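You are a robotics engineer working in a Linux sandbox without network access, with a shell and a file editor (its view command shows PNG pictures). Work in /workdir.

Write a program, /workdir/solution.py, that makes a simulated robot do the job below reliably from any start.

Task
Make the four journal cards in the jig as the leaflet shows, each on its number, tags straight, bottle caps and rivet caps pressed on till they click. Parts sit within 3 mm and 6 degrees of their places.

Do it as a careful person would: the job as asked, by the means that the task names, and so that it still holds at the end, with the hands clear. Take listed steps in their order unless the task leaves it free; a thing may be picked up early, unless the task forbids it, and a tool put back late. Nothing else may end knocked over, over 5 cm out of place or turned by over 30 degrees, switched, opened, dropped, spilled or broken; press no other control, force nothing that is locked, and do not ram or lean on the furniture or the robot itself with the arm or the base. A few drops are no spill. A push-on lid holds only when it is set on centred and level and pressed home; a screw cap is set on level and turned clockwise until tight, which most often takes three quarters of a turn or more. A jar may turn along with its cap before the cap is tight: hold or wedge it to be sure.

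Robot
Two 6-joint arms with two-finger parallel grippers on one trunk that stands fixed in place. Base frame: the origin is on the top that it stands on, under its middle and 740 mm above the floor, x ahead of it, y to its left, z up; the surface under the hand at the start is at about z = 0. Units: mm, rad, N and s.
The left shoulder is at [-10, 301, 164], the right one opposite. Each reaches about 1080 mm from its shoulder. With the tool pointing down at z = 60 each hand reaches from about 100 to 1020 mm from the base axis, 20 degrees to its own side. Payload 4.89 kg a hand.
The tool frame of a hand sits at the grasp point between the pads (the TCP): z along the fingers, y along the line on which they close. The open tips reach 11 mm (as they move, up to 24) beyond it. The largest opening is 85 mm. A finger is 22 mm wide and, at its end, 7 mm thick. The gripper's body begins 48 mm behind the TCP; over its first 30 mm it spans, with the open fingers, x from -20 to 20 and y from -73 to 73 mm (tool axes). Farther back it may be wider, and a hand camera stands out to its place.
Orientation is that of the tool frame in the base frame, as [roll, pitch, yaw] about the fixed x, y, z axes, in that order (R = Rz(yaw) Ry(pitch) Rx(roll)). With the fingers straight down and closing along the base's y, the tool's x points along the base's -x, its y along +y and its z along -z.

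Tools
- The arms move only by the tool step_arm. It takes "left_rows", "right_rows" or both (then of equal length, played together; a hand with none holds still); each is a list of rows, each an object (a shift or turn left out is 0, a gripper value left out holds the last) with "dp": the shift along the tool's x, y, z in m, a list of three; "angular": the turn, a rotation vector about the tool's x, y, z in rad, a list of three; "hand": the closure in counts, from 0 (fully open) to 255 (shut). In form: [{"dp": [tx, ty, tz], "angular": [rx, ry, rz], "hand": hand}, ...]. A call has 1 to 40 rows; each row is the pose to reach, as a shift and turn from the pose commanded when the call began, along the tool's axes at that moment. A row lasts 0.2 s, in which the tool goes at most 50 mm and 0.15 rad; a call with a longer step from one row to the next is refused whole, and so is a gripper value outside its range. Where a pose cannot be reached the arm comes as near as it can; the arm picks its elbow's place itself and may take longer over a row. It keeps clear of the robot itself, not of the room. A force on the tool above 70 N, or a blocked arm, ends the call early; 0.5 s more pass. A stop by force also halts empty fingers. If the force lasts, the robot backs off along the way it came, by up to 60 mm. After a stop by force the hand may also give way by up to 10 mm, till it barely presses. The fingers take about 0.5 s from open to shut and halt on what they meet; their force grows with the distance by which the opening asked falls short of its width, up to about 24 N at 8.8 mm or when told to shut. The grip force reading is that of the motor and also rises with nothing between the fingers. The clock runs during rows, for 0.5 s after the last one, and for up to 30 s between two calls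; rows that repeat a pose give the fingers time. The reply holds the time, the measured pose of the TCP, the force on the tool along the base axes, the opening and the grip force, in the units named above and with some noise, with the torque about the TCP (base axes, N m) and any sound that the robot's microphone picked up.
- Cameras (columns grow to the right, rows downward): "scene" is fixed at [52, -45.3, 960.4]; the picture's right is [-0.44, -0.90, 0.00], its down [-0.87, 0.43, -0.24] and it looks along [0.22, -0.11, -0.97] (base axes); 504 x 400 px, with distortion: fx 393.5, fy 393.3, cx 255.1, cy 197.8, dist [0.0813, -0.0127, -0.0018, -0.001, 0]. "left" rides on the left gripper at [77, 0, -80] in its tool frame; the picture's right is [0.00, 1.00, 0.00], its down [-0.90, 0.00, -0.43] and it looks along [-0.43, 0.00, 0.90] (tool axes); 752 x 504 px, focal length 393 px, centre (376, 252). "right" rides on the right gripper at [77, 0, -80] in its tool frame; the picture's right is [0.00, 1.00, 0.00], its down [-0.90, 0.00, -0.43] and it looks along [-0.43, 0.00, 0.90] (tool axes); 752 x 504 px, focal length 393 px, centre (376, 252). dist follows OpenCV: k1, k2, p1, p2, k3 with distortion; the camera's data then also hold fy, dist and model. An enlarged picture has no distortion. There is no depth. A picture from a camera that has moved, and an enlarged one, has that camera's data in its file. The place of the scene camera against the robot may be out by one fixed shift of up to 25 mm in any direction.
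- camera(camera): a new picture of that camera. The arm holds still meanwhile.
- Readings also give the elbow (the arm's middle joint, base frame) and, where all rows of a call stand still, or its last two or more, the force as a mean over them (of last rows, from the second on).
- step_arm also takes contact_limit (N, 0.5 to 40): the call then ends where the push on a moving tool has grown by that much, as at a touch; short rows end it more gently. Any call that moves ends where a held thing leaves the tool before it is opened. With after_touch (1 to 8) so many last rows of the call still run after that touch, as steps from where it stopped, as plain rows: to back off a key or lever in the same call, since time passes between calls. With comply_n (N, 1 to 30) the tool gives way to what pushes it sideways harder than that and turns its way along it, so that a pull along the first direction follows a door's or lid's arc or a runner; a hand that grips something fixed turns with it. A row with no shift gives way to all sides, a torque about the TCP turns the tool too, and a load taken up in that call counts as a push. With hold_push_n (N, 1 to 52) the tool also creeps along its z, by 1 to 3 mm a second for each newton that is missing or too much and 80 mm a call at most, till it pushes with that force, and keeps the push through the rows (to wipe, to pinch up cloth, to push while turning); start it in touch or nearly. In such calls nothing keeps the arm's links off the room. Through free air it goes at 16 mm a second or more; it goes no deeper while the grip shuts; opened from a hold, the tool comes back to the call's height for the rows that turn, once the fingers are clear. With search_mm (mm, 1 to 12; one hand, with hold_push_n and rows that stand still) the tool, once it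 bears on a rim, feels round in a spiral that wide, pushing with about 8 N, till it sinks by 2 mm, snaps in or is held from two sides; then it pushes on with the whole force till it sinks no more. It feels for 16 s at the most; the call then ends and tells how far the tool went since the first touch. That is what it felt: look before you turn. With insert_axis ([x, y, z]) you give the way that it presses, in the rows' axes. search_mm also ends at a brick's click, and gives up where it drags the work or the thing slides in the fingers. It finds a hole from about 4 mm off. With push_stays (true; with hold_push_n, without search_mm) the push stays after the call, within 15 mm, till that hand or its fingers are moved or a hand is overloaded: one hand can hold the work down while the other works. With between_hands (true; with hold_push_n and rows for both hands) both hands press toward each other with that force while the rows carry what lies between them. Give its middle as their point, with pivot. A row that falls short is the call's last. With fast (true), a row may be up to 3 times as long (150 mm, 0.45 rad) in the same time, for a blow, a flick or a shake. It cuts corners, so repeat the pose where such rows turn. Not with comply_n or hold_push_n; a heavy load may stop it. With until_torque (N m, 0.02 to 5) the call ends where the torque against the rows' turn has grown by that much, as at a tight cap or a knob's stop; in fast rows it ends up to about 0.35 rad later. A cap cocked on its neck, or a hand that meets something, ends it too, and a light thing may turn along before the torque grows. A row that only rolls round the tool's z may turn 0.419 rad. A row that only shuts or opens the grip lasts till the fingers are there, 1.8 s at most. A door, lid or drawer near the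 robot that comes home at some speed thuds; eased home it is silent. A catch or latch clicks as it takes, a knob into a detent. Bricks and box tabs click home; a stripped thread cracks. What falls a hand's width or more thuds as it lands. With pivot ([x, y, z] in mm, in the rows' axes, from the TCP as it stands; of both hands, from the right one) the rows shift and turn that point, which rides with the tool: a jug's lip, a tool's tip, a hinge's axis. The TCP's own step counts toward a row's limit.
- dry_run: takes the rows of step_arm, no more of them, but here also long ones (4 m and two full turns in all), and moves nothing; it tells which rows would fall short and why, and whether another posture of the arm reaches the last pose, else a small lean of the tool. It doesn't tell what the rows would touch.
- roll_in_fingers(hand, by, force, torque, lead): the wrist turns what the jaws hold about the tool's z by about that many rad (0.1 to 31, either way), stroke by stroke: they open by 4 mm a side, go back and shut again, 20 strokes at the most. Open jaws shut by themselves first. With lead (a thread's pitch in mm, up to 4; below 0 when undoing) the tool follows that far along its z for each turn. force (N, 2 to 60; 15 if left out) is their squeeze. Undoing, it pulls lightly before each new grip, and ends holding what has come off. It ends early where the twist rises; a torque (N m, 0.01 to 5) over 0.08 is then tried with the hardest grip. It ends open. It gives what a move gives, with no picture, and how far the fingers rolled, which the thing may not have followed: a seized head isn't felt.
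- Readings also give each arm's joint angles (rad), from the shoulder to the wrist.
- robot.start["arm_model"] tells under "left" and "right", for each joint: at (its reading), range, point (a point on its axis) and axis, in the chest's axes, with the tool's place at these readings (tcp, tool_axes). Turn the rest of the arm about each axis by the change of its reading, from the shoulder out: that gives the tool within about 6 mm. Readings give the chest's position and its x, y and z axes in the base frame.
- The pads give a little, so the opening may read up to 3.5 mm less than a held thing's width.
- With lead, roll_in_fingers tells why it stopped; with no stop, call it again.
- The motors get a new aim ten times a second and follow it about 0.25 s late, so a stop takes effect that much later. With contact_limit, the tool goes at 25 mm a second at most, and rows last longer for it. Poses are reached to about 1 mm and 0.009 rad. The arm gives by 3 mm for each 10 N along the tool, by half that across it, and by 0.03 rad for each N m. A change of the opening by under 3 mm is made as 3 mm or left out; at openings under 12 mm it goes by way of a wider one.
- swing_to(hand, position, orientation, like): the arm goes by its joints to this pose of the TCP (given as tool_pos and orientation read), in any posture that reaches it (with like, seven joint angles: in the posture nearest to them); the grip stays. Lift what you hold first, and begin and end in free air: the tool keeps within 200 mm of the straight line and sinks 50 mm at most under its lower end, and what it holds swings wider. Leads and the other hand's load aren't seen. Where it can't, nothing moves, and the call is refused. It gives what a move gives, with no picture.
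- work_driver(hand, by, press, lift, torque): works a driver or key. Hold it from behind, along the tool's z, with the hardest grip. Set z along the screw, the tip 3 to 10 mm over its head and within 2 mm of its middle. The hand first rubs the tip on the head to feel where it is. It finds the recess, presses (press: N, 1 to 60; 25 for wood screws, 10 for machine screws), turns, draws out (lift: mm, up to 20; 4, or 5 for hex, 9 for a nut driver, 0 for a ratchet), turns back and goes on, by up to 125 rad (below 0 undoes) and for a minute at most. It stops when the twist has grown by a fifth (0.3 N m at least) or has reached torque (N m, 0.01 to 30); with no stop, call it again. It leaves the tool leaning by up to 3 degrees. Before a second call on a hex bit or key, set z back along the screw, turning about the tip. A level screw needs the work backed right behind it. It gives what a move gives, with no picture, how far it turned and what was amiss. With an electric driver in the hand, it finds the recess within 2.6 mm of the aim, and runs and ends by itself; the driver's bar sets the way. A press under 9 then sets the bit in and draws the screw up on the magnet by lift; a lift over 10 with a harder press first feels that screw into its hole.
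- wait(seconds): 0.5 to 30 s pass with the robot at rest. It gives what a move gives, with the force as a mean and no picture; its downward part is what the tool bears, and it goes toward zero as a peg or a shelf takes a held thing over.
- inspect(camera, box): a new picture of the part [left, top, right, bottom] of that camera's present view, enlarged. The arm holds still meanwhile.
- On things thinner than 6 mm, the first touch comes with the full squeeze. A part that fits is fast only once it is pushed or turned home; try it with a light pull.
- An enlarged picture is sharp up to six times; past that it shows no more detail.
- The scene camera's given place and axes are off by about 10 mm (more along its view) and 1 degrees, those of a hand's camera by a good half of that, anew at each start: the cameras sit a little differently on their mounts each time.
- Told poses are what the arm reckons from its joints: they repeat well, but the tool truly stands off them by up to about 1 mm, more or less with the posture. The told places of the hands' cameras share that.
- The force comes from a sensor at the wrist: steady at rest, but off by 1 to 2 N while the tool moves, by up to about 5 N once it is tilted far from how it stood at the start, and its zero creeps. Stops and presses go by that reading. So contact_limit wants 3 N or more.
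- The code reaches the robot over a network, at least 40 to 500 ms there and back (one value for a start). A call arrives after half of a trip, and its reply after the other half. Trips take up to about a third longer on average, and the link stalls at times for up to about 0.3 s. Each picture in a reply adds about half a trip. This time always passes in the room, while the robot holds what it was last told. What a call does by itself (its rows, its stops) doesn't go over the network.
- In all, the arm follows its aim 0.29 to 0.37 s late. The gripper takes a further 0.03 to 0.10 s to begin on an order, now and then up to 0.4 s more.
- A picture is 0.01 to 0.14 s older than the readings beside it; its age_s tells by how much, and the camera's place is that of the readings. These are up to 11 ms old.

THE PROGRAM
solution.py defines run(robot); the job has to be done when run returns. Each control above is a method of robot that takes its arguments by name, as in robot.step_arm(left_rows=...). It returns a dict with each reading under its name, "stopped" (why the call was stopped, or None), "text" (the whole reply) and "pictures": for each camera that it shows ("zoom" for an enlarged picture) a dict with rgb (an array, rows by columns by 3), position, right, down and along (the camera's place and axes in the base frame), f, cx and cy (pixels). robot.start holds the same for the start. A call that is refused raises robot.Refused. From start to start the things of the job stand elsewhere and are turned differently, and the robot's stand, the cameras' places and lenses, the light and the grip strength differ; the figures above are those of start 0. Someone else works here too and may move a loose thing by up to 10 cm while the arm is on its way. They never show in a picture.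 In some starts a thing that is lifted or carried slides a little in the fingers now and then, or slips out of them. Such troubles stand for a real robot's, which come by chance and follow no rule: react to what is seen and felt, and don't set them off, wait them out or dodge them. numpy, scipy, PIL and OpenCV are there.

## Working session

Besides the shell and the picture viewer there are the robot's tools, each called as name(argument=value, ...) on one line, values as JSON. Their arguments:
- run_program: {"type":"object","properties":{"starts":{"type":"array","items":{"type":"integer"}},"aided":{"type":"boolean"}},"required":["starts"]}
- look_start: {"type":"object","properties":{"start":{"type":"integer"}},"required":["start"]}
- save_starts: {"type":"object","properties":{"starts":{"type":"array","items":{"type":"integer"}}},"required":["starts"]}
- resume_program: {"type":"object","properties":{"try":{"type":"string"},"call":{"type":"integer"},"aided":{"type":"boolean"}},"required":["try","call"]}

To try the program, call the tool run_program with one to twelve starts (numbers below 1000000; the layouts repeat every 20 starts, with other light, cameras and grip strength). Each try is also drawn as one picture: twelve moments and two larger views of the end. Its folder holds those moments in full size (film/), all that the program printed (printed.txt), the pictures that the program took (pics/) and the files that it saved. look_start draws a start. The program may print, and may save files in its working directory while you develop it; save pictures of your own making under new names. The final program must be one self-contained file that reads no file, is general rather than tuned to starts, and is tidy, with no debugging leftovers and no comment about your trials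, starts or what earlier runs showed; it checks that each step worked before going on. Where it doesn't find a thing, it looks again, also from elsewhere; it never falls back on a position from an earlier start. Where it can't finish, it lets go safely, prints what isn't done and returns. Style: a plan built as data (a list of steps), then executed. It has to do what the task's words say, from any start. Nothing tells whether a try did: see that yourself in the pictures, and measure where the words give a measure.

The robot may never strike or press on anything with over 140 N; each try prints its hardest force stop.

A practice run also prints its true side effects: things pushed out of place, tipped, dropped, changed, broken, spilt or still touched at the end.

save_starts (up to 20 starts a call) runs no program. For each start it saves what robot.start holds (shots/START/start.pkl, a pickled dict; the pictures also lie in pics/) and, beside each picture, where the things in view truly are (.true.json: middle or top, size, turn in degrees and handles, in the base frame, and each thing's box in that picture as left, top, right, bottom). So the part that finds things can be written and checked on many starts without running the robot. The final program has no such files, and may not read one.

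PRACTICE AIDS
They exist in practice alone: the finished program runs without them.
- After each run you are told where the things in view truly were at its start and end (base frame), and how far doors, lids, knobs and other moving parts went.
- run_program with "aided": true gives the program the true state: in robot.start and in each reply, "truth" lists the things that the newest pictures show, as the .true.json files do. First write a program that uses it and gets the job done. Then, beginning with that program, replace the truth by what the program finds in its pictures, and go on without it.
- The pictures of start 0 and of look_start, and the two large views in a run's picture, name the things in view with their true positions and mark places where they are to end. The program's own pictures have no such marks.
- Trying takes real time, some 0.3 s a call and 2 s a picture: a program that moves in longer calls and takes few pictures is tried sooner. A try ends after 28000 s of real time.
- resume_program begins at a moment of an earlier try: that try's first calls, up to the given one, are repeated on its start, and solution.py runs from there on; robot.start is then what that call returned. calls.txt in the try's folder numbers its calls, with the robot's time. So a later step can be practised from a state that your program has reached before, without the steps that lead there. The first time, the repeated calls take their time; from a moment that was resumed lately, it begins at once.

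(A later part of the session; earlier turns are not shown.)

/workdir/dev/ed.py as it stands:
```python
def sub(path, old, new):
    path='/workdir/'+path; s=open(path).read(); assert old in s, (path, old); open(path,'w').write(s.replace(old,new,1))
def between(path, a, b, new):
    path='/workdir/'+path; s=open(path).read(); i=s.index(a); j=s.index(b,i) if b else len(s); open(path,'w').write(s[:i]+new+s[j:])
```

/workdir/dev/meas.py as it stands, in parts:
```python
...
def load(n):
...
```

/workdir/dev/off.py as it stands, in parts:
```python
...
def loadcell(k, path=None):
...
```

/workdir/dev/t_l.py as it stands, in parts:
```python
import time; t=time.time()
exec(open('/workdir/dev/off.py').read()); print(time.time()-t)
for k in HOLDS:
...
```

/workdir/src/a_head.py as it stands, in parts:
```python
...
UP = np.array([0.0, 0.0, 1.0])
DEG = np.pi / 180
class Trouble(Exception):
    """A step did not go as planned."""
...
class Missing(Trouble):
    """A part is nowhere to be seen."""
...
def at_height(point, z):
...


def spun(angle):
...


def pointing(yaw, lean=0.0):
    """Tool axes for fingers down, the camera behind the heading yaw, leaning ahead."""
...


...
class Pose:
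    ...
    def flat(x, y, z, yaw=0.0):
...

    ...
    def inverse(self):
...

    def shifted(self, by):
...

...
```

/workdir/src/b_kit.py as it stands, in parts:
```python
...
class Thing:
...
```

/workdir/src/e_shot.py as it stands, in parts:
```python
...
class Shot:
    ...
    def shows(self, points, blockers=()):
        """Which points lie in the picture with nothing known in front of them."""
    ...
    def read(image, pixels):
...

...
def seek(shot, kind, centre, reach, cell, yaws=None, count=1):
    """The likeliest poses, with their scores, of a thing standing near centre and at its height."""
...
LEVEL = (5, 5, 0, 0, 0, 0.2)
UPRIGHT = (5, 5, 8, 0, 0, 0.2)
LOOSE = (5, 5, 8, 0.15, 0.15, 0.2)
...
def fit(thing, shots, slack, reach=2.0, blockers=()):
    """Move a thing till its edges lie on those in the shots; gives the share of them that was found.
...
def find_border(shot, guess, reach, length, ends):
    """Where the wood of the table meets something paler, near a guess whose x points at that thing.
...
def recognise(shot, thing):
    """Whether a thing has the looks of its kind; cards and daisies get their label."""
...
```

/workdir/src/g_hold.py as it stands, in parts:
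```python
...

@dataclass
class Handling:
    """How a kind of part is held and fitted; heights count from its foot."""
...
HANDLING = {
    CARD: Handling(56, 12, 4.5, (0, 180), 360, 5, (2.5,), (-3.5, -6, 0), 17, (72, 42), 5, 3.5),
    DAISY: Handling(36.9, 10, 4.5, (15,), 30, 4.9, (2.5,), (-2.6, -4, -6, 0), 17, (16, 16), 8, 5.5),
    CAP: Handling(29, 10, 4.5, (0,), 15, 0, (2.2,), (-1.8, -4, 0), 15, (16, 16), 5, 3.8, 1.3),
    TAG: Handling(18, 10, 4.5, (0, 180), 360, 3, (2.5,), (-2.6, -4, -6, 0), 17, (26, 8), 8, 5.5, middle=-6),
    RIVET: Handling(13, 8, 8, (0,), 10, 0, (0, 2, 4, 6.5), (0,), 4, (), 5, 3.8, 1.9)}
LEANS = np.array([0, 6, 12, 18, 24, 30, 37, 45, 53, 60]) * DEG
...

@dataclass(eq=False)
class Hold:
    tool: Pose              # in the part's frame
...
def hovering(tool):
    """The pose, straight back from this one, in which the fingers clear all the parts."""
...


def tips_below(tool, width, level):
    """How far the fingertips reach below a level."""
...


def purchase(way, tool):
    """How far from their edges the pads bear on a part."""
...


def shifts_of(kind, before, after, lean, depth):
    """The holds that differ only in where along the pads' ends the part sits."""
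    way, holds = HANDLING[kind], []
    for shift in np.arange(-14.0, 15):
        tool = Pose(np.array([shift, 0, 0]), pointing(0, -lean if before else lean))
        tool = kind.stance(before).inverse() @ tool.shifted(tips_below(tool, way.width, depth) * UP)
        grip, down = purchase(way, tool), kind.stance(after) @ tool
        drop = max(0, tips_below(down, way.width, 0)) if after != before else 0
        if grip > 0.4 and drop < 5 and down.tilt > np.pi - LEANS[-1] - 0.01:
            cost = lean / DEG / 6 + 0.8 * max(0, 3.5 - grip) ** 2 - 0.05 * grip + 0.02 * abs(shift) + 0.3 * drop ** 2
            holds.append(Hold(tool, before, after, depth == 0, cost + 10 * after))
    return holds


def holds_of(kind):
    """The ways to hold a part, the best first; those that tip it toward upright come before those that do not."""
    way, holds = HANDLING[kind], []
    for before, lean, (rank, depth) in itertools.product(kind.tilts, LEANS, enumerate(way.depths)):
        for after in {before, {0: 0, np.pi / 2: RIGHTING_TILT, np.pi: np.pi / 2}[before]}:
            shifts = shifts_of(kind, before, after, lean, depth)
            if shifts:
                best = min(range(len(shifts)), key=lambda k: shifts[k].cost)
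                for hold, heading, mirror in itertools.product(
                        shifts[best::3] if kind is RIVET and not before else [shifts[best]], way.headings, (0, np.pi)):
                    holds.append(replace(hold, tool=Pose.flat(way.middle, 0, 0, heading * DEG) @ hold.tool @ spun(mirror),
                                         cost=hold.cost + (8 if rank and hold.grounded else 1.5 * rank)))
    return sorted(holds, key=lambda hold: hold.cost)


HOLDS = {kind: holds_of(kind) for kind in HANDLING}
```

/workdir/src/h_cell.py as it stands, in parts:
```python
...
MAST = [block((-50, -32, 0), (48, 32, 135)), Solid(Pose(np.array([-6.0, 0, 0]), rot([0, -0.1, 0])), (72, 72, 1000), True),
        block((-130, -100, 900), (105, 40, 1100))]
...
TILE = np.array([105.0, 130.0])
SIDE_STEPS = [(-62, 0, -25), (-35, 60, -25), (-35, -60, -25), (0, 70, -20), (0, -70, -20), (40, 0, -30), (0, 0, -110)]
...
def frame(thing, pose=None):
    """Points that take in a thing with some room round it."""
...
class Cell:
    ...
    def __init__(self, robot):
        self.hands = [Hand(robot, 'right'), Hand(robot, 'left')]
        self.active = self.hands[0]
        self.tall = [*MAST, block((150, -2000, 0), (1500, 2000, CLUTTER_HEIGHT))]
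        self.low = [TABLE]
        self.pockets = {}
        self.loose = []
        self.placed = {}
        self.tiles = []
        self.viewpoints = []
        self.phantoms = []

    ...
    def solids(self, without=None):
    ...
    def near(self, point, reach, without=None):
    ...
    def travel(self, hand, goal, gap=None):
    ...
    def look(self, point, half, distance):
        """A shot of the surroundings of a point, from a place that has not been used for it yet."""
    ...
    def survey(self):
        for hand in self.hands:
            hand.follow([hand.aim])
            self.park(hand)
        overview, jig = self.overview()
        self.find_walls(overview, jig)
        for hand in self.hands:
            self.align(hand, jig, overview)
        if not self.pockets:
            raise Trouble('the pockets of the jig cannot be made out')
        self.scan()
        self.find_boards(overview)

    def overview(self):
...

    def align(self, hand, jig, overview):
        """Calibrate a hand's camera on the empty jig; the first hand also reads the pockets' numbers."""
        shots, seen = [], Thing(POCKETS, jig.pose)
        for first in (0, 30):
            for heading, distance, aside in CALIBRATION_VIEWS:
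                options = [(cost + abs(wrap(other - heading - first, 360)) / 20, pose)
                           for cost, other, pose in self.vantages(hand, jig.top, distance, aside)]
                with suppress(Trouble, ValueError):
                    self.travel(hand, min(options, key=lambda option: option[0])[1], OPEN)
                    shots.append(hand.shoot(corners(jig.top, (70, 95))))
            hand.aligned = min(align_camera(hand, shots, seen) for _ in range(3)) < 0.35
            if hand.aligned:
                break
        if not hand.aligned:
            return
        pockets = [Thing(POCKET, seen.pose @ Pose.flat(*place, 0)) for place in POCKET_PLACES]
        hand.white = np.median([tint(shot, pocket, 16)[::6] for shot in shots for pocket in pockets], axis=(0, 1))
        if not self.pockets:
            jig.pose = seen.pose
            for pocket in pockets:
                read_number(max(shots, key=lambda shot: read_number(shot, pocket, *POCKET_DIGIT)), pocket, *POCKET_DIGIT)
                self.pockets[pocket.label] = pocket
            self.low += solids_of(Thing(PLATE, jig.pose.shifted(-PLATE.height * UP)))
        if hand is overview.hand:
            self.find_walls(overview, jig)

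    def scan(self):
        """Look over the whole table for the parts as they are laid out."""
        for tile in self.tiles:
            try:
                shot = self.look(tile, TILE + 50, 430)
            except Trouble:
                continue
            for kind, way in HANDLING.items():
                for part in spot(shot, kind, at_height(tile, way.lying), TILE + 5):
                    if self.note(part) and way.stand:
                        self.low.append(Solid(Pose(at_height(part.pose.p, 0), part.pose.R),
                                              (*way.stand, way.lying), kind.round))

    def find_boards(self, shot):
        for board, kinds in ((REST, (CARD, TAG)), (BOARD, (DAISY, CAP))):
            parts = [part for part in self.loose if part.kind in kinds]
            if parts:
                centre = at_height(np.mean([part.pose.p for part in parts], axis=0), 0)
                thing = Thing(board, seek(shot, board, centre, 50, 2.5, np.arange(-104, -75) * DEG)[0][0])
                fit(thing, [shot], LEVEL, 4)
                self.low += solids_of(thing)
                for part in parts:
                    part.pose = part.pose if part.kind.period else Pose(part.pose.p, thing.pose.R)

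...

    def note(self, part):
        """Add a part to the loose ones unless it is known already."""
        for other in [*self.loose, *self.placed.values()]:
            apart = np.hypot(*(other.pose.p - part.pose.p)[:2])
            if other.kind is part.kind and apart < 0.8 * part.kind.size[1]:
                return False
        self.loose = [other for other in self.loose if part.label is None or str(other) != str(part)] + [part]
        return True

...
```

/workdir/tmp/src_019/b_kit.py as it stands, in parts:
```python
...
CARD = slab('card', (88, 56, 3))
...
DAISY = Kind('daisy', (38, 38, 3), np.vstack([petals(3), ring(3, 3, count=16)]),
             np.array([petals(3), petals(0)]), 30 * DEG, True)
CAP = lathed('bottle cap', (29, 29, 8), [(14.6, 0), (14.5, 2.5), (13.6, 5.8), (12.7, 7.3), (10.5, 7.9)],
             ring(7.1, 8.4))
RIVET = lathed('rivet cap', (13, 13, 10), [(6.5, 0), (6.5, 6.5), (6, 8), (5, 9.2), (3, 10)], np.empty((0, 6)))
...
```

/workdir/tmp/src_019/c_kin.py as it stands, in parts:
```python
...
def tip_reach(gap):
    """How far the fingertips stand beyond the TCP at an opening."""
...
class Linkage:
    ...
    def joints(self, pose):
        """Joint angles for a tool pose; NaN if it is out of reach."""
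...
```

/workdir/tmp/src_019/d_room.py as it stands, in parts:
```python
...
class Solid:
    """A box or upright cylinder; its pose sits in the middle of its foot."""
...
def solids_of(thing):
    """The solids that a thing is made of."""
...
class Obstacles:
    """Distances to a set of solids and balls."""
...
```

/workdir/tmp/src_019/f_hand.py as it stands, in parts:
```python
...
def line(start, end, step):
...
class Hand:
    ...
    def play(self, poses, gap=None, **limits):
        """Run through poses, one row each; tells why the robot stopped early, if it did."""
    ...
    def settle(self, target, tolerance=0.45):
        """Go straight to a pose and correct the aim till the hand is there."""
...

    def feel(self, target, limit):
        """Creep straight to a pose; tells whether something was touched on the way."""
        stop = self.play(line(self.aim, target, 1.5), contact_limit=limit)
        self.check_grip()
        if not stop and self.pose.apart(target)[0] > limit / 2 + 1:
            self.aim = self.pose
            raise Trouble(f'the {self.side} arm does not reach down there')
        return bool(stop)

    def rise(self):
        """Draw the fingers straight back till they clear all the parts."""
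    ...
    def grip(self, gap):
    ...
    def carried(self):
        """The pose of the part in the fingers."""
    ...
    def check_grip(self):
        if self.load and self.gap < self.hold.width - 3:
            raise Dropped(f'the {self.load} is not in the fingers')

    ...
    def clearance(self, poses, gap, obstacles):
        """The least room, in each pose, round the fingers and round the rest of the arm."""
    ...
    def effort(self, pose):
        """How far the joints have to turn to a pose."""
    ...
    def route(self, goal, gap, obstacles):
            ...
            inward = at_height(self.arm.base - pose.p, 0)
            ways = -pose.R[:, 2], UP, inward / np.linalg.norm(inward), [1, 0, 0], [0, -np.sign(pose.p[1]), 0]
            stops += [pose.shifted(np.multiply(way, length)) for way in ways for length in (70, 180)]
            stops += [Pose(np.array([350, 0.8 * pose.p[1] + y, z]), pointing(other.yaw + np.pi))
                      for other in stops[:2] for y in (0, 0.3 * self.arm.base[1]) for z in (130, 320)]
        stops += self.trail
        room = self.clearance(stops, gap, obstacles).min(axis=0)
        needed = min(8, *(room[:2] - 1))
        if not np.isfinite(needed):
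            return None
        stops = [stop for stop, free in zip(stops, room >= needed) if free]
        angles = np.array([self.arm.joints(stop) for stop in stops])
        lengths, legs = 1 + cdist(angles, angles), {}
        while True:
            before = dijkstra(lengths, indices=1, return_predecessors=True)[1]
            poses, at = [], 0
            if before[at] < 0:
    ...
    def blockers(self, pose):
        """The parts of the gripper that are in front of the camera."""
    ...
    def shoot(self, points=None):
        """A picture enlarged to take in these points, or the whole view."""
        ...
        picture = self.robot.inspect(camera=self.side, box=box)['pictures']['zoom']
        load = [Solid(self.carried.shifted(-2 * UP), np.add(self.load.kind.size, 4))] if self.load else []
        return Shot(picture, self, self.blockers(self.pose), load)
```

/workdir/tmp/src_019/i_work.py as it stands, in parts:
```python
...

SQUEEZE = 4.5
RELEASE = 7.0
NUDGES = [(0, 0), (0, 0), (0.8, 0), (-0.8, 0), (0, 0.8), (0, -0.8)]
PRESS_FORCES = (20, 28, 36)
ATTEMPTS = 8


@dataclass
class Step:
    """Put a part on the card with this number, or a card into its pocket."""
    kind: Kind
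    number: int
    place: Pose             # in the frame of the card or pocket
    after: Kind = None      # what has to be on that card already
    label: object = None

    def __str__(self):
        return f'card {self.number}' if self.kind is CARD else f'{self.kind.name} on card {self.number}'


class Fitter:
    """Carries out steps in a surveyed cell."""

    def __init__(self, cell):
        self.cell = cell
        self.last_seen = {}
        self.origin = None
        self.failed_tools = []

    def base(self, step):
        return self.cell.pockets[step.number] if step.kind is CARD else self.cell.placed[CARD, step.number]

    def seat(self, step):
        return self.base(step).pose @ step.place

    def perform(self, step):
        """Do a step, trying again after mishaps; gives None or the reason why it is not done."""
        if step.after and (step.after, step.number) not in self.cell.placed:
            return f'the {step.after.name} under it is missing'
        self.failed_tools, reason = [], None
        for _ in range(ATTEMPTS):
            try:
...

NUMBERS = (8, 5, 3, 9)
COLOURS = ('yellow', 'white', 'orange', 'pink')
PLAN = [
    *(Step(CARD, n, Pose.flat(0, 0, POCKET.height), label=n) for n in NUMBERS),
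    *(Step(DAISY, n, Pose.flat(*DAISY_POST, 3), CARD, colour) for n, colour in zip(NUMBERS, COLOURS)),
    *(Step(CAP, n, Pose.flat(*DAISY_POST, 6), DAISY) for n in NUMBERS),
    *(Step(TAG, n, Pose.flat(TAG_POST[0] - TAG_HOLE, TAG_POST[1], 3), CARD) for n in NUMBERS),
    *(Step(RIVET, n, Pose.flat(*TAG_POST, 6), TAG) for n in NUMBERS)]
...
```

```bash
cd /workdir && python - <<'EOF'
exec(open('dev/ed.py').read())
sub('src/g_hold.py','''        tool = Pose(np.array([shift, 0, 0]), pointing(0, -lean if before else lean))
''','''        axes = pointing(0, -lean if before else lean)
        tool = Pose([shift, 0, 0] - tip_reach(way.width) * axes[:, 2], axes)
''')
sub('src/g_hold.py','''        if grip > 0.4 and drop < 5 and down.tilt > np.pi - LEANS[-1] - 0.01:
            cost = lean / DEG / 6 + ''','''        steepest = max(lean, np.pi - down.tilt)
        if grip > 0.4 and drop < 5 and steepest < LEANS[-1] + 0.01:
            cost = steepest / DEG / 6 + ''')
sub('src/g_hold.py','shifts[best::3]','shifts[best::-3]')

between('src/i_work.py','SQUEEZE = 4.5','NUMBERS = ','''RELEASE = 7.0
NUDGES = [(0, 0), (0, 0), (0.8, 0), (-0.8, 0), (0, 0.8), (0, -0.8)]
PRESS_FORCES = (20, 28, 36)
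ROUNDS = 14


@dataclass
class Step:
    """Put a part on the card with this number, or a card into its pocket."""
    kind: Kind
    number: int
    place: Pose             # in the frame of the card or pocket
    after: Kind = None      # what has to be on that card already
    label: object = None

    def __str__(self):
        return f'card {self.number}' if self.kind is CARD else f'{self.kind.name} on card {self.number}'


class Fitter:
    """Carries out steps in a surveyed cell."""

    def __init__(self, cell):
        self.cell, self.planner = cell, Planner(cell)
        self.last_seen = {}

    def base(self, step):
        return self.cell.pockets[step.number] if step.kind is CARD else self.cell.placed[CARD, step.number]

    def seat(self, step):
        return self.base(step).pose @ step.place

    def perform(self, step):
        """Do a step, trying again after mishaps; gives None or the reason why it is not done."""
        if step.after and (step.after, step.number) not in self.cell.placed:
            return f'the {step.after.name} under it is missing'
        self.planner.tried, reason = [], 'it could not be brought into a good hold'
        for _ in range(ROUNDS):
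            try:
                if (step.kind, step.number) not in self.cell.placed:
                    grasp = self.take(step)
                    if grasp.goal is None:
                        self.lay_down(grasp.hand, step)
                        continue
                    self.put(grasp.hand, step, grasp.goal)
                return self.press(step) if HANDLING[step.kind].loose else None
            except Missing as trouble:
                return str(trouble)
            except Trouble as trouble:
                reason = str(trouble)
                self.free_hand(step)
        return reason

    def free_hand(self, step):
        """After a mishap: lay a held part down, note where a dropped one fell, and lift the fingers."""
        hand = self.cell.active
        for _ in range(3):
            with suppress(Trouble):
                if hand.load:
                    hand.check_grip()
                    self.lay_down(hand, step)
        if hand.load:
            part = self.let_go(hand)
            self.last_seen[part.kind] = part.pose.p
            self.cell.phantoms = []
        with suppress(Trouble):
            hand.rise()

    # ---- taking

    def find(self, step):
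        matches = [part for part in self.cell.loose if part.kind is step.kind and part.label == step.label]
        if matches and step.kind not in self.last_seen:
            return matches[-1]
        try:
            return self.cell.search(step.kind, step.label, self.last_seen.pop(step.kind, self.seat(step).p))
        except Missing:
            if not matches:
                raise
            return matches[-1]

    def lose(self, part):
        self.cell.loose = [other for other in self.cell.loose if other is not part]
        self.last_seen[part.kind] = part.pose.p
        self.cell.phantoms.append(part.pose.p)
        raise Trouble(f'the {part} is not where it was')

    def approach(self, step, part):
        """Hover over a part, ready to take it, and see exactly how it lies; gives the grasp."""
        cell, way = self.cell, HANDLING[part.kind]
        if part.rough and not cell.examine(part):
            self.lose(part)
        for _ in range(3):
            before, grasp = part.pose, self.planner.choose(part, self.seat(step))
            shots = cell.view_twice(grasp.hand, part, part.pose @ grasp.hold.tool, way.width + way.play)
            if not cell.locate(part, shots) or part.label != step.label:
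                self.lose(part)
            if np.dot(part.pose.apart(before), [1, 30]) < 4:
                return grasp
        raise Trouble(f'the {part} looks different each time')

    def take(self, step):
        """Pick up the part for a step; gives the grasp."""
        part, way = self.find(step), HANDLING[step.kind]
        grasp, opening = self.approach(step, part), way.width + way.play
        hand, tool = grasp.hand, part.pose @ grasp.hold.tool
        self.planner.tried.append(tool)
        above = tool.shifted(3 * UP)
        hand.settle(above.shifted(-(part.kind.height + 3) * tool.R[:, 2]))
        if hand.feel([above, tool.shifted(-4 * UP) if grasp.hold.grounded else tool], 4):
            if hand.pose.p[2] - tool.p[2] > 2.2:
                raise Trouble(f'the fingers met something on their way to the {part}')
            hand.play([hand.aim.shifted((tip_reach(way.width) - tip_reach(opening) - 0.4) * UP)] * 2)
        hand.grip(way.width - way.squeeze)
        if not -3 < hand.gap - way.width < 2:
            hand.grip(opening)
            raise Trouble(f'the fingers did not close squarely on the {part}')
        self.cell.loose.remove(part)
        hand.load, hand.hold = part, replace(grasp.hold, tool=part.pose.inverse() @ hand.pose)
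        hand.rise()
        return grasp

    # ---- putting

    def gauge(self, hand, shot):
        """Measure how the part sits in the fingers."""
        part = hand.load
        part.pose = expected = hand.carried
        share = fit(part, [shot], LEVEL, 2)
        if share < 0.55 or abs((part.pose.p - expected.p) @ hand.pose.R[:, 0]) > 0.9:
            level, part.pose = (share, part.pose), expected
            share, part.pose = max(level, (fit(part, [shot], LOOSE, 5), part.pose), key=lambda trial: trial[0])
        if share > 0.4:
            hand.hold.tool = part.pose.inverse() @ hand.pose
        if share < 0.4 or part.pose.tilt > 9 * DEG:
            raise Trouble(f'the {part} sits askew in the fingers')

    def lower(self, hand, tool, lead, beyond=1.5):
        """Come straight down on a pose till something is felt; gives the height above it at the end."""
        hand.settle(tool.shifted((lead + 3) * UP))
        hand.feel([tool.shifted(-beyond * UP)], 4.5, 0.8)
        return hand.pose.p[2] - tool.p[2]

    def let_go(self, hand):
        part, hand.load = hand.load, None
        part.pose = hand.carried
        hand.grip(HANDLING[part.kind].width + RELEASE)
        return part

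    def lay_down(self, hand, step):
        """Set the held part down on a free spot, to be taken afresh."""
        tool = self.planner.landing(hand, self.seat(step))
        self.cell.travel(hand, hovering(tool))
        if self.lower(hand, tool, 12, 6) > 10:
            self.planner.blocked.append(tool.p)
            raise Trouble(f'there is no room to lay the {hand.load} down')
        part = self.let_go(hand)
        part.rough = True
        self.cell.loose.append(part)
        hand.rise()

    def put(self, hand, step, goal):
        cell, way, base = self.cell, HANDLING[step.kind], self.base(step)
        shots = cell.view_twice(hand, base, self.seat(step) @ goal @ hand.hold.tool)
        if cell.pin_down(base, shots) < 0.25:
            raise Trouble(f'the {base} cannot be made out')
        shot = shots[-1]
        for offset in NUDGES:
            self.gauge(hand, shot)
            held = hand.carried
            hold = hand.hold.tool if step.kind is CARD else Pose.flat(*held.p, held.yaw).inverse() @ hand.pose
            tool = (self.seat(step) @ goal @ hold).shifted([*offset, 0])
            hand.heard = ''
            if self.lower(hand, tool, way.lead) < way.engaged:
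                break
            hand.rise()
            shot = hand.shoot(frame(hand.load, hand.carried))
        else:
            raise Trouble(f'the {hand.load} does not go down into its place')
        part = cell.placed[step.kind, step.number] = self.let_go(hand)
        part.pose = (self.seat(step) @ goal).shifted(way.loose * UP)
        self.confirm(hand, step)

    def seated(self, step, part):
        off = self.seat(step).inverse() @ part.pose
        yaw = 0 if part.kind.round else off.yaw
        return (np.hypot(*off.p[:2]) < 1.8 and abs(off.p[2] - HANDLING[part.kind].loose / 2) < 2.2
                and abs(yaw) < 4 * DEG and off.tilt < 6 * DEG)

    def confirm(self, hand, step):
        """Look at a part that has just been let go; if it is off its seat, it counts as loose again."""
        cell, part = self.cell, self.cell.placed[step.kind, step.number]
        hand.rise()
        if fit(part, [hand.shoot(frame(part))], LEVEL, 2, cell.cover(part)) > 0.55 and self.seated(step, part):
            return
        found = cell.examine(part)
        if found and self.seated(step, part):
            return
        del cell.placed[step.kind, step.number]
        if not found:
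            self.lose(part)
        cell.loose.append(part)
        raise Trouble(f'the {part} did not settle in its place')

    def press(self, step):
        """Press a cap home with the shut fingertips; gives None once it has clicked."""
        cell, part = self.cell, self.cell.placed[step.kind, step.number]
        clicked = 'snap' in cell.active.heard
        hand, tool = self.planner.presser(part, self.seat(step))
        for force in PRESS_FORCES:
            hand.heard = ''
            cell.travel(hand, hovering(tool), 0)
            hand.settle(tool.shifted(5 * UP), 0.8)
            hand.feel([tool.shifted(-(3 + force / 2) * UP)], force)
            hand.rise()
            if clicked or 'snap' in hand.heard:
                part.pose = Pose(self.seat(step).p, part.pose.R)
                return None
        return 'it did not click'


''')
open('src/hh_plan.py','w').write('''

# ---------------------------------------------------------------- choosing hand and hold

@dataclass
class Place:
    """Somewhere to set a part down."""
    pose: Pose
    cost: float = 0.0
    room: float = 0.0       # for the fingertips below it
    loose: float = 0.0      # how far above it the part comes to rest
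    drop: float = 7.0       # from how high the part may be let go


@dataclass
class Grasp:
    cost: float
    hand: Hand = None
    hold: Hold = None
    goal: Pose = None       # the part's pose in the frame of its seat; None if it is laid down on the way


class Planner:
    """Finds the ways in which the arms can get at the parts."""

    def __init__(self, cell):
        self.cell = cell
        self.tried = []
        self.blocked = []

    def strain(self, hand, tools, gaps, without):
        """The cost of working in each of these poses; infinite where the arm does not fit."""
        obstacles = self.cell.obstacles(hand, self.cell.near(tools[0].p, 260, without))
        room = np.full((2, len(tools)), np.inf)
        for gap, share in [(gap, 0) for gap in gaps] + [(gaps[0], 0.4), (gaps[0], 1)]:
            open_yet = np.flatnonzero((room[0] > 1) & (room[1] > -4))
            if len(open_yet):
                poses = [tools[k].shifted(2 * UP + share * (hovering(tools[k]).p - tools[k].p)) for k in open_yet]
                room[:, open_yet] = np.minimum(room[:, open_yet], hand.clearance(poses, gap, obstacles))
        fingers, rest = room
        cost = 3 * np.maximum(0, 2 - fingers) + np.maximum(0, 24 - rest) / 8 + 2 * np.maximum(0, -rest)
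        return np.where((fingers > 1) & (rest > -4), cost + (hand is not self.cell.active) / 2, np.inf)

    def setting(self, hand, part, hold, place):
        """The tool poses that set a held part down at a place, one for each spin, and their costs."""
        way = HANDLING[part.kind]
        down = part.kind.stance(hold.after) @ hold.tool
        lift = max(place.loose, tips_below(down, way.width, -place.room))
        tools = [place.pose @ spin @ down.shifted(lift * UP) for spin in way.spins]
        costs = self.strain(hand, tools, (way.width + RELEASE,), part) + (np.inf if lift > place.drop else place.cost)
        if hold.after == np.pi / 2:
            costs = costs + np.roll(costs, len(costs) // 2)
        return tools, costs

    def best(self, part, places, limit, direct):
        """The cheapest grasp, under a limit, that gets a part to one of these places."""
        way, best = HANDLING[part.kind], Grasp(limit)
        spins, weight = way.spins, 2 if direct else 1
        for hold in HOLDS[part.kind]:
            if weight * hold.cost + min(place.cost for place in places) >= best.cost:
                break
            if abs(hold.before - part.pose.tilt) > np.pi / 4 or direct and hold.before:
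                continue
            picks = [part.pose @ spin @ hold.tool for spin in spins]
            repeats = np.array([sum(np.dot(tool.apart(other), [1, 30]) < 12 for other in self.tried) for tool in picks])
            for hand in (hand for hand in self.cell.hands if hand.aligned):
                picking = weight * hold.cost + 1.5 * repeats + self.strain(hand, picks, (way.width + way.play, way.width), part)
                for place in places:
                    if picking.min() + place.cost >= best.cost:
                        break
                    puts, putting = self.setting(hand, part, hold, place)
                    first, last = (np.nan_to_num([hand.arm.joints(tool)[5] for tool in tools]) for tools in (picks, puts))
                    costs = ((picking + 0.1 * np.abs(first - hand.angles[5]))[:, None] + putting
                             + 0.1 * np.abs(first[:, None] - last) - 0.5 * np.eye(len(spins)))
                    i, j = np.unravel_index(costs.argmin(), costs.shape)
                    if costs[i, j] < best.cost:
                        best = Grasp(costs[i, j], hand, replace(hold, tool=spins[i] @ hold.tool),
                                     spins[j] @ spins[i].inverse() if direct else None)
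        return best

    def direct(self, part, seat, limit):
        way = HANDLING[part.kind]
        return self.best(part, [Place(seat, 0, 7 * (part.kind is CARD), way.loose, way.engaged - 1.2)], limit, True)

    def spots(self, part, seat):
        """Free places from which a part could go on to its seat, the best first."""
        cell, kind = self.cell, part.kind
        spots = [Place(pose @ spun(angle), room=7) for other, pose in cell.stands if other is kind
                 for angle in ((0,) if kind.round else (0, np.pi))]
        grid = [Pose.flat(x, seat.p[1] + y, 0, -np.pi / 2) for x in range(150, 490, 20) for y in range(-240, 300, 30)]
        others = Obstacles([*cell.tall, *cell.solids(part)[1:]], (np.array([hand.arm.base for hand in cell.hands]), 170))
        room = others.distance(np.array([pose.p + 4 * UP for pose in grid])) - kind.radius
        for pose in sorted(itertools.compress(grid, room > 22), key=lambda pose: np.linalg.norm(pose.p - seat.p)):
            if all(np.linalg.norm(pose.p - spot.pose.p) > 90 for spot in spots if not spot.room):
                spots.append(Place(pose))
        taken = [(thing.pose.p, thing.kind.radius) for thing in cell.loose if thing is not part]
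        taken += [(point, 0) for point in self.blocked]
        spots = [spot for spot in spots
                 if all(np.hypot(*(spot.pose.p - point)[:2]) > min(radius, 25) + min(kind.radius, 25) + 5 for point, radius in taken)]
        for spot in spots:
            spot.cost = self.direct(Thing(kind, spot.pose), seat, 6 if kind is RIVET else 30).cost
        return sorted(spots, key=lambda spot: spot.cost)

    def choose(self, part, seat):
        """The grasp that takes a part to its seat or, if that is awkward, to a spot on the way."""
        penalty = 5 if part.kind is RIVET else 12
        grasp = self.direct(part, seat, penalty + 6)
        if grasp.hand is None:
            spots = self.spots(part, seat)
            relay = self.best(part, spots, np.inf, False) if spots else Grasp(np.inf)
            grasp = self.direct(part, seat, relay.cost + penalty)
            grasp = grasp if grasp.hand else relay
        if grasp.hand is None:
            self.cell.loose.sort(key=lambda other: other is not part)
            part.rough = True
            raise Trouble(f'neither hand can get at the {part}')
        return grasp

    def landing(self, hand, seat):
        """The tool pose in which the held part is best laid down."""
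        options = [option for spot in self.spots(hand.load, seat)
                   for option in zip(*self.setting(hand, hand.load, hand.hold, spot)) if np.isfinite(option[1])]
        if not options:
            raise Trouble(f'there is no free spot for the {hand.load}')
        return min(options, key=lambda option: option[1] + 0.3 * hand.effort(option[0]))[0]

    def presser(self, part, seat):
        """The hand and the pose in which its shut fingertips rest on a cap that is home."""
        options = []
        for hand, lean in itertools.product(self.cell.hands, (0, 6, -6, 12, -12)):
            axes = [pointing(heading * DEG, lean * DEG) for heading in range(0, 360, 15)]
            tools = [Pose(seat @ [0, 0, part.kind.height] - tip_reach(0) * R[:, 2], R) for R in axes]
            options += [(cost + abs(lean) + 0.3 * hand.effort(tool), hand, tool)
                        for cost, tool in zip(self.strain(hand, tools, (0,), part), tools) if np.isfinite(cost)]
        if not options:
            raise Trouble(f'neither hand can press the {part}')
        return min(options, key=lambda option: option[0])[1:]
''')

sub('src/f_hand.py','''    def feel(self, target, limit):
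        """Creep straight to a pose; tells whether something was touched on the way."""
        stop = self.play(line(self.aim, target, 1.5), contact_limit=limit)
        self.check_grip()
        if not stop and self.pose.apart(target)[0] > limit / 2 + 1:''','''    def feel(self, stops, limit, step=1.5):
        """Creep through poses; tells whether something was touched on the way."""
        poses = [pose for one, two in zip([self.aim] + stops, stops) for pose in line(one, two, step)]
        stop = self.play(poses, contact_limit=limit)
        self.check_grip()
        if not stop and self.pose.apart(stops[-1])[0] > limit / 2 + 1:''')
sub('src/f_hand.py','self.gap < self.hold.width - 3','self.gap < HANDLING[self.load.kind].width - 3')
sub('src/f_hand.py','''        if not np.isfinite(needed):
''','''        if not np.isfinite(needed) or room[1] < -7:
''')
sub('src/f_hand.py','''self.carried.shifted(-2 * UP), np.add''','''self.carried @ Pose(-2 * UP), np.add''')

sub('src/h_cell.py','''        self.tiles = []
''','''        self.stands = []
        self.tiles = []
''')
sub('src/h_cell.py','''        self.scan()
        self.find_boards(overview)
''','''        self.find_back_wall()
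        self.scan()
        self.find_boards(overview)
''')
sub('src/h_cell.py','''    def align(self, hand''','''    def find_back_wall(self):
        """Move the wall behind the leaflet back to where the table ends, if that shows beside the leaflet."""
        side, _, back = self.tall[len(MAST):][:3]
        guess = Pose.flat(back.pose.p[0] - back.size[0] / 2 + 20, side.pose.p[1] + side.size[0] / 2 + 38, 0)
        self.tiles.append(guess.p - [110, -40, 0])
        with suppress(Trouble):
            shot = self.look(guess.p - [45, 0, 0], 90, 430)
            shot.blockers.remove(back)
            end, contrast = find_border(shot, guess, (50, 0), 56, False)
            if contrast > 0.5:
                back.pose = back.pose.shifted([end.p[0] - guess.p[0] + 16, 0, 0])

    def align(self, hand''')
between('src/h_cell.py','    def scan(self)','    def find_boards','''    def scan(self):
        """Look over the whole table for the parts as they are laid out."""
        shots = []
        for tile in self.tiles:
            with suppress(Trouble):
                shots.append((tile, self.look(tile, TILE + 50, 430)))
        for (kind, way), (tile, shot) in itertools.product(HANDLING.items(), shots):
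            for part in spot(shot, kind, at_height(tile, way.lying), TILE + 5):
                part.rough = not way.stand
                if self.note(part, shot) and way.stand:
                    self.stands.append((kind, part.pose))
                    self.low.append(Solid(Pose(at_height(part.pose.p, 0), part.pose.R), (*way.stand, way.lying), kind.round))

''')
between('src/h_cell.py','    def note(self',None,'''    def note(self, part, shot):
        """Add a part to the loose ones unless it is known already, or only seems to lie behind another."""
        for other in [*self.loose, *self.placed.values()]:
            apart = np.hypot(*(other.pose.p - part.pose.p)[:2])
            if other.kind is part.kind and apart < 0.8 * part.kind.size[1]:
                return False
            if other.kind in (CAP, DAISY) and part.kind is RIVET and not shot.shows(part.middle[None], solids_of(other))[0]:
                return False
        self.loose = [other for other in self.loose if part.label is None or str(other) != str(part)] + [part]
        return True

    def search(self, kind, label, origin):
        """Look for a missing part: first round the place where it was last, then all over the table."""
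        origin = at_height(origin, 0)
        tiles = sorted(self.tiles, key=lambda tile: np.linalg.norm(tile - origin))
        views = [(origin, 50, 230), (origin, 115, 380)] + [(tile, TILE + 5, 430) for tile in tiles]
        for thorough, (point, reach, distance) in itertools.product((False, True), views):
            try:
                shot = self.look(point, reach + kind.radius, distance)
            except Trouble:
                continue
            for part in (part for z in (2, 12, 22) for part in spot(shot, kind, at_height(point, z), reach)):
                doubtful = any(np.hypot(*(part.pose.p - place)[:2]) < 8 for place in self.phantoms)
                if part.label == label and (thorough or not doubtful) and self.note(part, shot):
                    part.rough = True
                    return part
        raise Missing(f'a {kind.name} cannot be found')

    def examine(self, part):
        """Look at a part from two sides to see how it lies; tells whether it is there."""
        self.viewpoints = []
        return self.locate(part, [self.look(part.middle, part.kind.radius + 22, 240) for _ in range(2)])

    def view_twice(self, hand, thing, tool, gap=None):
        """Shots of a thing: from off to one side of a tool pose, if there is room, and then hovering over it."""
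        hover = hovering(tool)
        sides = [hovering(hover @ Pose(np.array(offset, float))) for offset in SIDE_STEPS]
        room = hand.clearance(sides, gap or hand.gap, self.obstacles(hand)).min(axis=0)
        shots = []
        for pose in [sides[np.argmax(np.minimum(room, 8))]] * int(room.max() > 0) + [hover]:
            self.travel(hand, pose, gap)
            shots.append(hand.shoot(np.vstack([frame(thing), frame(hand.load, hand.carried)])
                                    if hand.load and pose is hover else frame(thing)))
        return shots

    def pin_down(self, thing, shots):
        """Fit a level thing from several starts, since its edges may run close to others; gives the share found."""
        start, trials = thing.pose, []
        for offset in ((0, 0), (1.2, 1.2), (1.2, -1.2), (-1.2, 1.2), (-1.2, -1.2)):
            thing.pose = start @ Pose.flat(*offset, 0)
            trials.append((fit(thing, shots, LEVEL, 1 if any(offset) else 3, self.cover(thing)), thing.pose))
        share, thing.pose = max(trials, key=lambda trial: trial[0])
        return share

    def locate(self, part, shots):
        """Fit a part to shots, at whatever height and tilt it lies; tells whether it is there."""
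        start, kind, best = part.pose, part.kind, (0, part.pose)
        middle, cover = part.middle, self.cover(part)
        stances = [spun(yaw) @ kind.stance(tilt) for tilt in kind.tilts
                   for yaw in np.arange(0, 360, 45 if 0 < tilt < np.pi else 360) * DEG]
        for z in (middle[2] - kind.height / 2, 0, 9, 17, 24, 4.5, 13, 30):
            level = seek(shots[0], kind, at_height(middle, z), 14, 1.2 if kind is CARD else 0.6,
                         None if kind.period else [0.0])[0][0]
            for stance, slack in itertools.product(stances, (UPRIGHT, LOOSE) if len(stances) == 1 else (UPRIGHT,)):
                part.pose = level @ stance
                share = fit(part, shots, slack if len(shots) > 1 else LEVEL, 2.5, cover) - 0.08 * (slack is LOOSE)
                if share > best[0] and recognise(shots[0], part):
                    best = share, part.pose
            if best[0] > 0.65:
                break
        share, part.pose = best
        if not kind.period and abs(np.cos(part.pose.tilt)) > 0.5:
            twist = start.R.T @ part.pose.R
            part.pose = part.pose @ spun(np.arctan2(twist[0, 1] - twist[1, 0], twist[0, 0] + twist[1, 1]))
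        self.rest(part, shots)
        part.rough = False
        return share > 0.45

    def rest(self, part, shots):
        """If a part lies about level on a known surface, set it exactly so and fit it again."""
        stance = part.kind.stance(min(part.kind.tilts, key=lambda tilt: abs(tilt - part.pose.tilt)))
        level = part.pose @ stance.inverse()
        top = min((solid.pose.p[2] + solid.size[2] for solid in self.near(level.p, 2, part)),
                  key=lambda top: abs(top - level.p[2]))
        if abs(top - level.p[2]) < 2.2 and level.tilt < 4 * DEG:
            part.pose = Pose.flat(*level.p[:2], top, level.yaw) @ stance
            fit(part, shots, LEVEL, 1.5, self.cover(part))
''')
sub('src/d_room.py','@dataclass\nclass Solid','@dataclass(eq=False)\nclass Solid')
EOF
cat > dev/t_plan.py <<'EOF'
exec(open('/workdir/dev/off.py').read())
def show(g, part):
    if g.hand is None: return None
    t = part.pose @ g.hold.tool
    return f"{g.cost:.1f} {g.hand.side} lean {180-t.tilt/DEG:.0f} cam {'up' if t.R[2,0]>0 else 'down'} yaw {t.yaw/DEG:.0f} grip {purchase(HANDLING[part.kind], g.hold.tool) if part.kind is RIVET else 0:.1f} depth {-tips_below(t, HANDLING[part.kind].width, part.pose.p[2]):.1f} {'direct' if g.goal else 'RELAY %d>%d' % (g.hold.before/DEG, g.hold.after/DEG)}"
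def fixcell(cell, k):
    b = cell.tall[len(MAST)+2]; b.pose.p[0] = 726 + b.size[0]/2
    for p in cell.loose:
        if HANDLING[p.kind].stand: cell.stands.append((p.kind, p.pose))
    for kk, x, y in ((4,273,-435),(13,287,-638),(15,225,-402),(17,244,-420),(19,249,-427)):
        cell.loose = [p for p in cell.loose if not (kk == k and p.kind is RIVET and np.hypot(p.pose.p[0]-x, p.pose.p[1]-y) < 5)]
    if k == 15: cell.loose.append(Thing(RIVET, Pose.flat(612,-435,0)))
    for p in cell.loose:
        if k == 7 and np.hypot(p.pose.p[0]-445, p.pose.p[1]+522) < 5: p.pose.p[1] = -525
        for kk, x, y in ((2,431,-503),(19,511,-418)):
            if kk == k and np.hypot(p.pose.p[0]-x, p.pose.p[1]-y) < 5: p.pose = p.pose @ RIVET.stance(np.pi)
if __name__ == '__main__':
    for k in map(int, sys.argv[1].split(',')) if len(sys.argv) > 1 else range(20):
        cell = loadcell(k); fixcell(cell, k); f = Fitter(cell); t0 = time.time()
        out = []
        for step in PLAN:
            part = f.find(step); seat = f.seat(step)
            for _ in range(5):
                t1 = time.time()
                try: g = f.planner.choose(part, seat)
                except Trouble as e: out.append(f'   {step} {part.pose.p[:2].round()} FAIL {time.time()-t1:.1f}s'); break
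                if g.cost > 8 or not g.goal or _: out.append(f"   {step} {part.pose.p[:2].round()} {show(g, part)} {time.time()-t1:.1f}s")
                if g.goal: break
                g.hand.load, g.hand.hold = part, g.hold
                tool = f.planner.landing(g.hand, seat); g.hand.load = None
                P = tool @ g.hold.tool.inverse(); lv = P @ part.kind.stance(g.hold.after).inverse()
                if g.hold.after == np.pi/2: lv = Pose.flat(*lv.p, np.arctan2(P.R[1,2], P.R[0,2]))
                else: lv = Pose.flat(*lv.p, lv.yaw)
                if part.kind is RIVET: lv.p[2] = 0
                part.pose = lv @ part.kind.stance(g.hold.after if g.hold.after > 1 else 0)
            cell.loose.remove(part); part.pose = seat; cell.placed[step.kind, step.number] = part
            if HANDLING[step.kind].loose:
                h, t = f.planner.presser(part, seat)
                if t.tilt < np.pi - 0.01: out.append(f'   {step} press lean {180-t.tilt/DEG:.0f}')
        print(k, round(time.time()-t0, 1), flush=True); print('\n'.join(out)) if out else None
EOF
ls src; export OMP_NUM_THREADS=1; python dev/t_plan.py 0,1,2,3,4,5,6,7,8,9 > tmp/p0.txt 2>&1 & python dev/t_plan.py 10,11,12,13,14,15,16,17,18,19 > tmp/p1.txt 2>&1; wait; cat tmp/p0.txt tmp/p1.txt
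```

```text
a_head.py
b_kit.py
c_kin.py
d_room.py
e_shot.py
f_hand.py
g_hold.py
h_cell.py
hh_plan.py
i_work.py
0 4.1
   rivet cap on card 3 [ 293. -505.] 8.5 left lean 12 cam down yaw 80 grip 2.8 depth -0.0 direct 0.3s
1 3.9
   bottle cap on card 3 [ 176. -383.] 9.7 left lean 18 cam down yaw 25 grip 0.0 depth -1.8 direct 0.2s
Traceback (most recent call last):
  File "/workdir/dev/t_plan.py", line 30, in <module>
    tool = f.planner.landing(g.hand, seat); g.hand.load = None
  File "<string>", line 1445, in landing
Trouble: there is no free spot for the rivet cap
10 2.8
   card 9 [ 249. -250.] 9.1 left lean 12 cam down yaw 89 grip 0.0 depth -6.0 direct 0.2s
11 2.7
   card 9 [ 272. -266.] 9.1 left lean 12 cam down yaw 92 grip 0.0 depth -6.0 direct 0.3s
   tag on card 3 [ 423. -160.] 10.8 right lean 18 cam down yaw -88 grip 0.0 depth -2.6 direct 0.2s
12 9.4
   rivet cap on card 5 [ 591. -431.] 7.1 left lean 30 cam down yaw 160 grip 3.9 depth -0.0 RELAY 0>0 3.2s
   rivet cap on card 5 [ 470. -225.] -1.1 right lean 0 cam down yaw 170 grip 6.5 depth -0.0 direct 0.1s
   rivet cap on card 3 [ 540. -468.] 8.5 left lean 24 cam down yaw 120 grip 3.9 depth -0.0 direct 0.3s
13 2.9
   card 9 [ 247. -256.] 9.1 left lean 12 cam down yaw 84 grip 0.0 depth -6.0 direct 0.2s
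   tag on card 3 [ 411. -171.] 10.8 right lean 18 cam down yaw -96 grip 0.0 depth -2.6 direct 0.3s
14 2.8
   card 9 [ 232. -260.] 9.1 left lean 12 cam down yaw 88 grip 0.0 depth -6.0 direct 0.2s
   tag on card 3 [ 390. -163.] 9.4 left lean 12 cam up yaw -92 grip 0.0 depth -2.6 direct 0.2s
15 10.2
   rivet cap on card 8 [ 612. -435.] FAIL 2.7s
   rivet cap on card 3 [ 535. -454.] 10.1 left lean 24 cam down yaw 150 grip 3.9 depth -0.0 direct 0.4s
   rivet cap on card 9 [ 156. -473.] 7.8 left lean 24 cam down yaw 20 grip 2.7 depth 0.0 RELAY 0>0 2.7s
   rivet cap on card 9 [ 470. -225.] -0.8 right lean 0 cam down yaw -170 grip 6.5 depth -0.0 direct 0.1s
16 4.2
17 10.9
   rivet cap on card 3 [ 668. -433.] 6.8 right lean 30 cam up yaw -50 grip 3.9 depth -0.0 RELAY 0>0 2.7s
   rivet cap on card 3 [190. -25.] -1.1 right lean 0 cam down yaw -130 grip 6.5 depth -0.0 direct 0.1s
   rivet cap on card 9 [ 415. -489.] 11.3 left lean 24 cam down yaw 90 grip 3.9 depth -0.0 direct 3.1s
18 3.8
   rivet cap on card 3 [ 453. -506.] 10.1 left lean 24 cam down yaw 100 grip 3.9 depth -0.0 direct 0.3s
Traceback (most recent call last):
  File "/workdir/dev/t_plan.py", line 30, in <module>
    tool = f.planner.landing(g.hand, seat); g.hand.load = None
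  File "<string>", line 1445, in landing
Trouble: there is no free spot for the rivet cap
```

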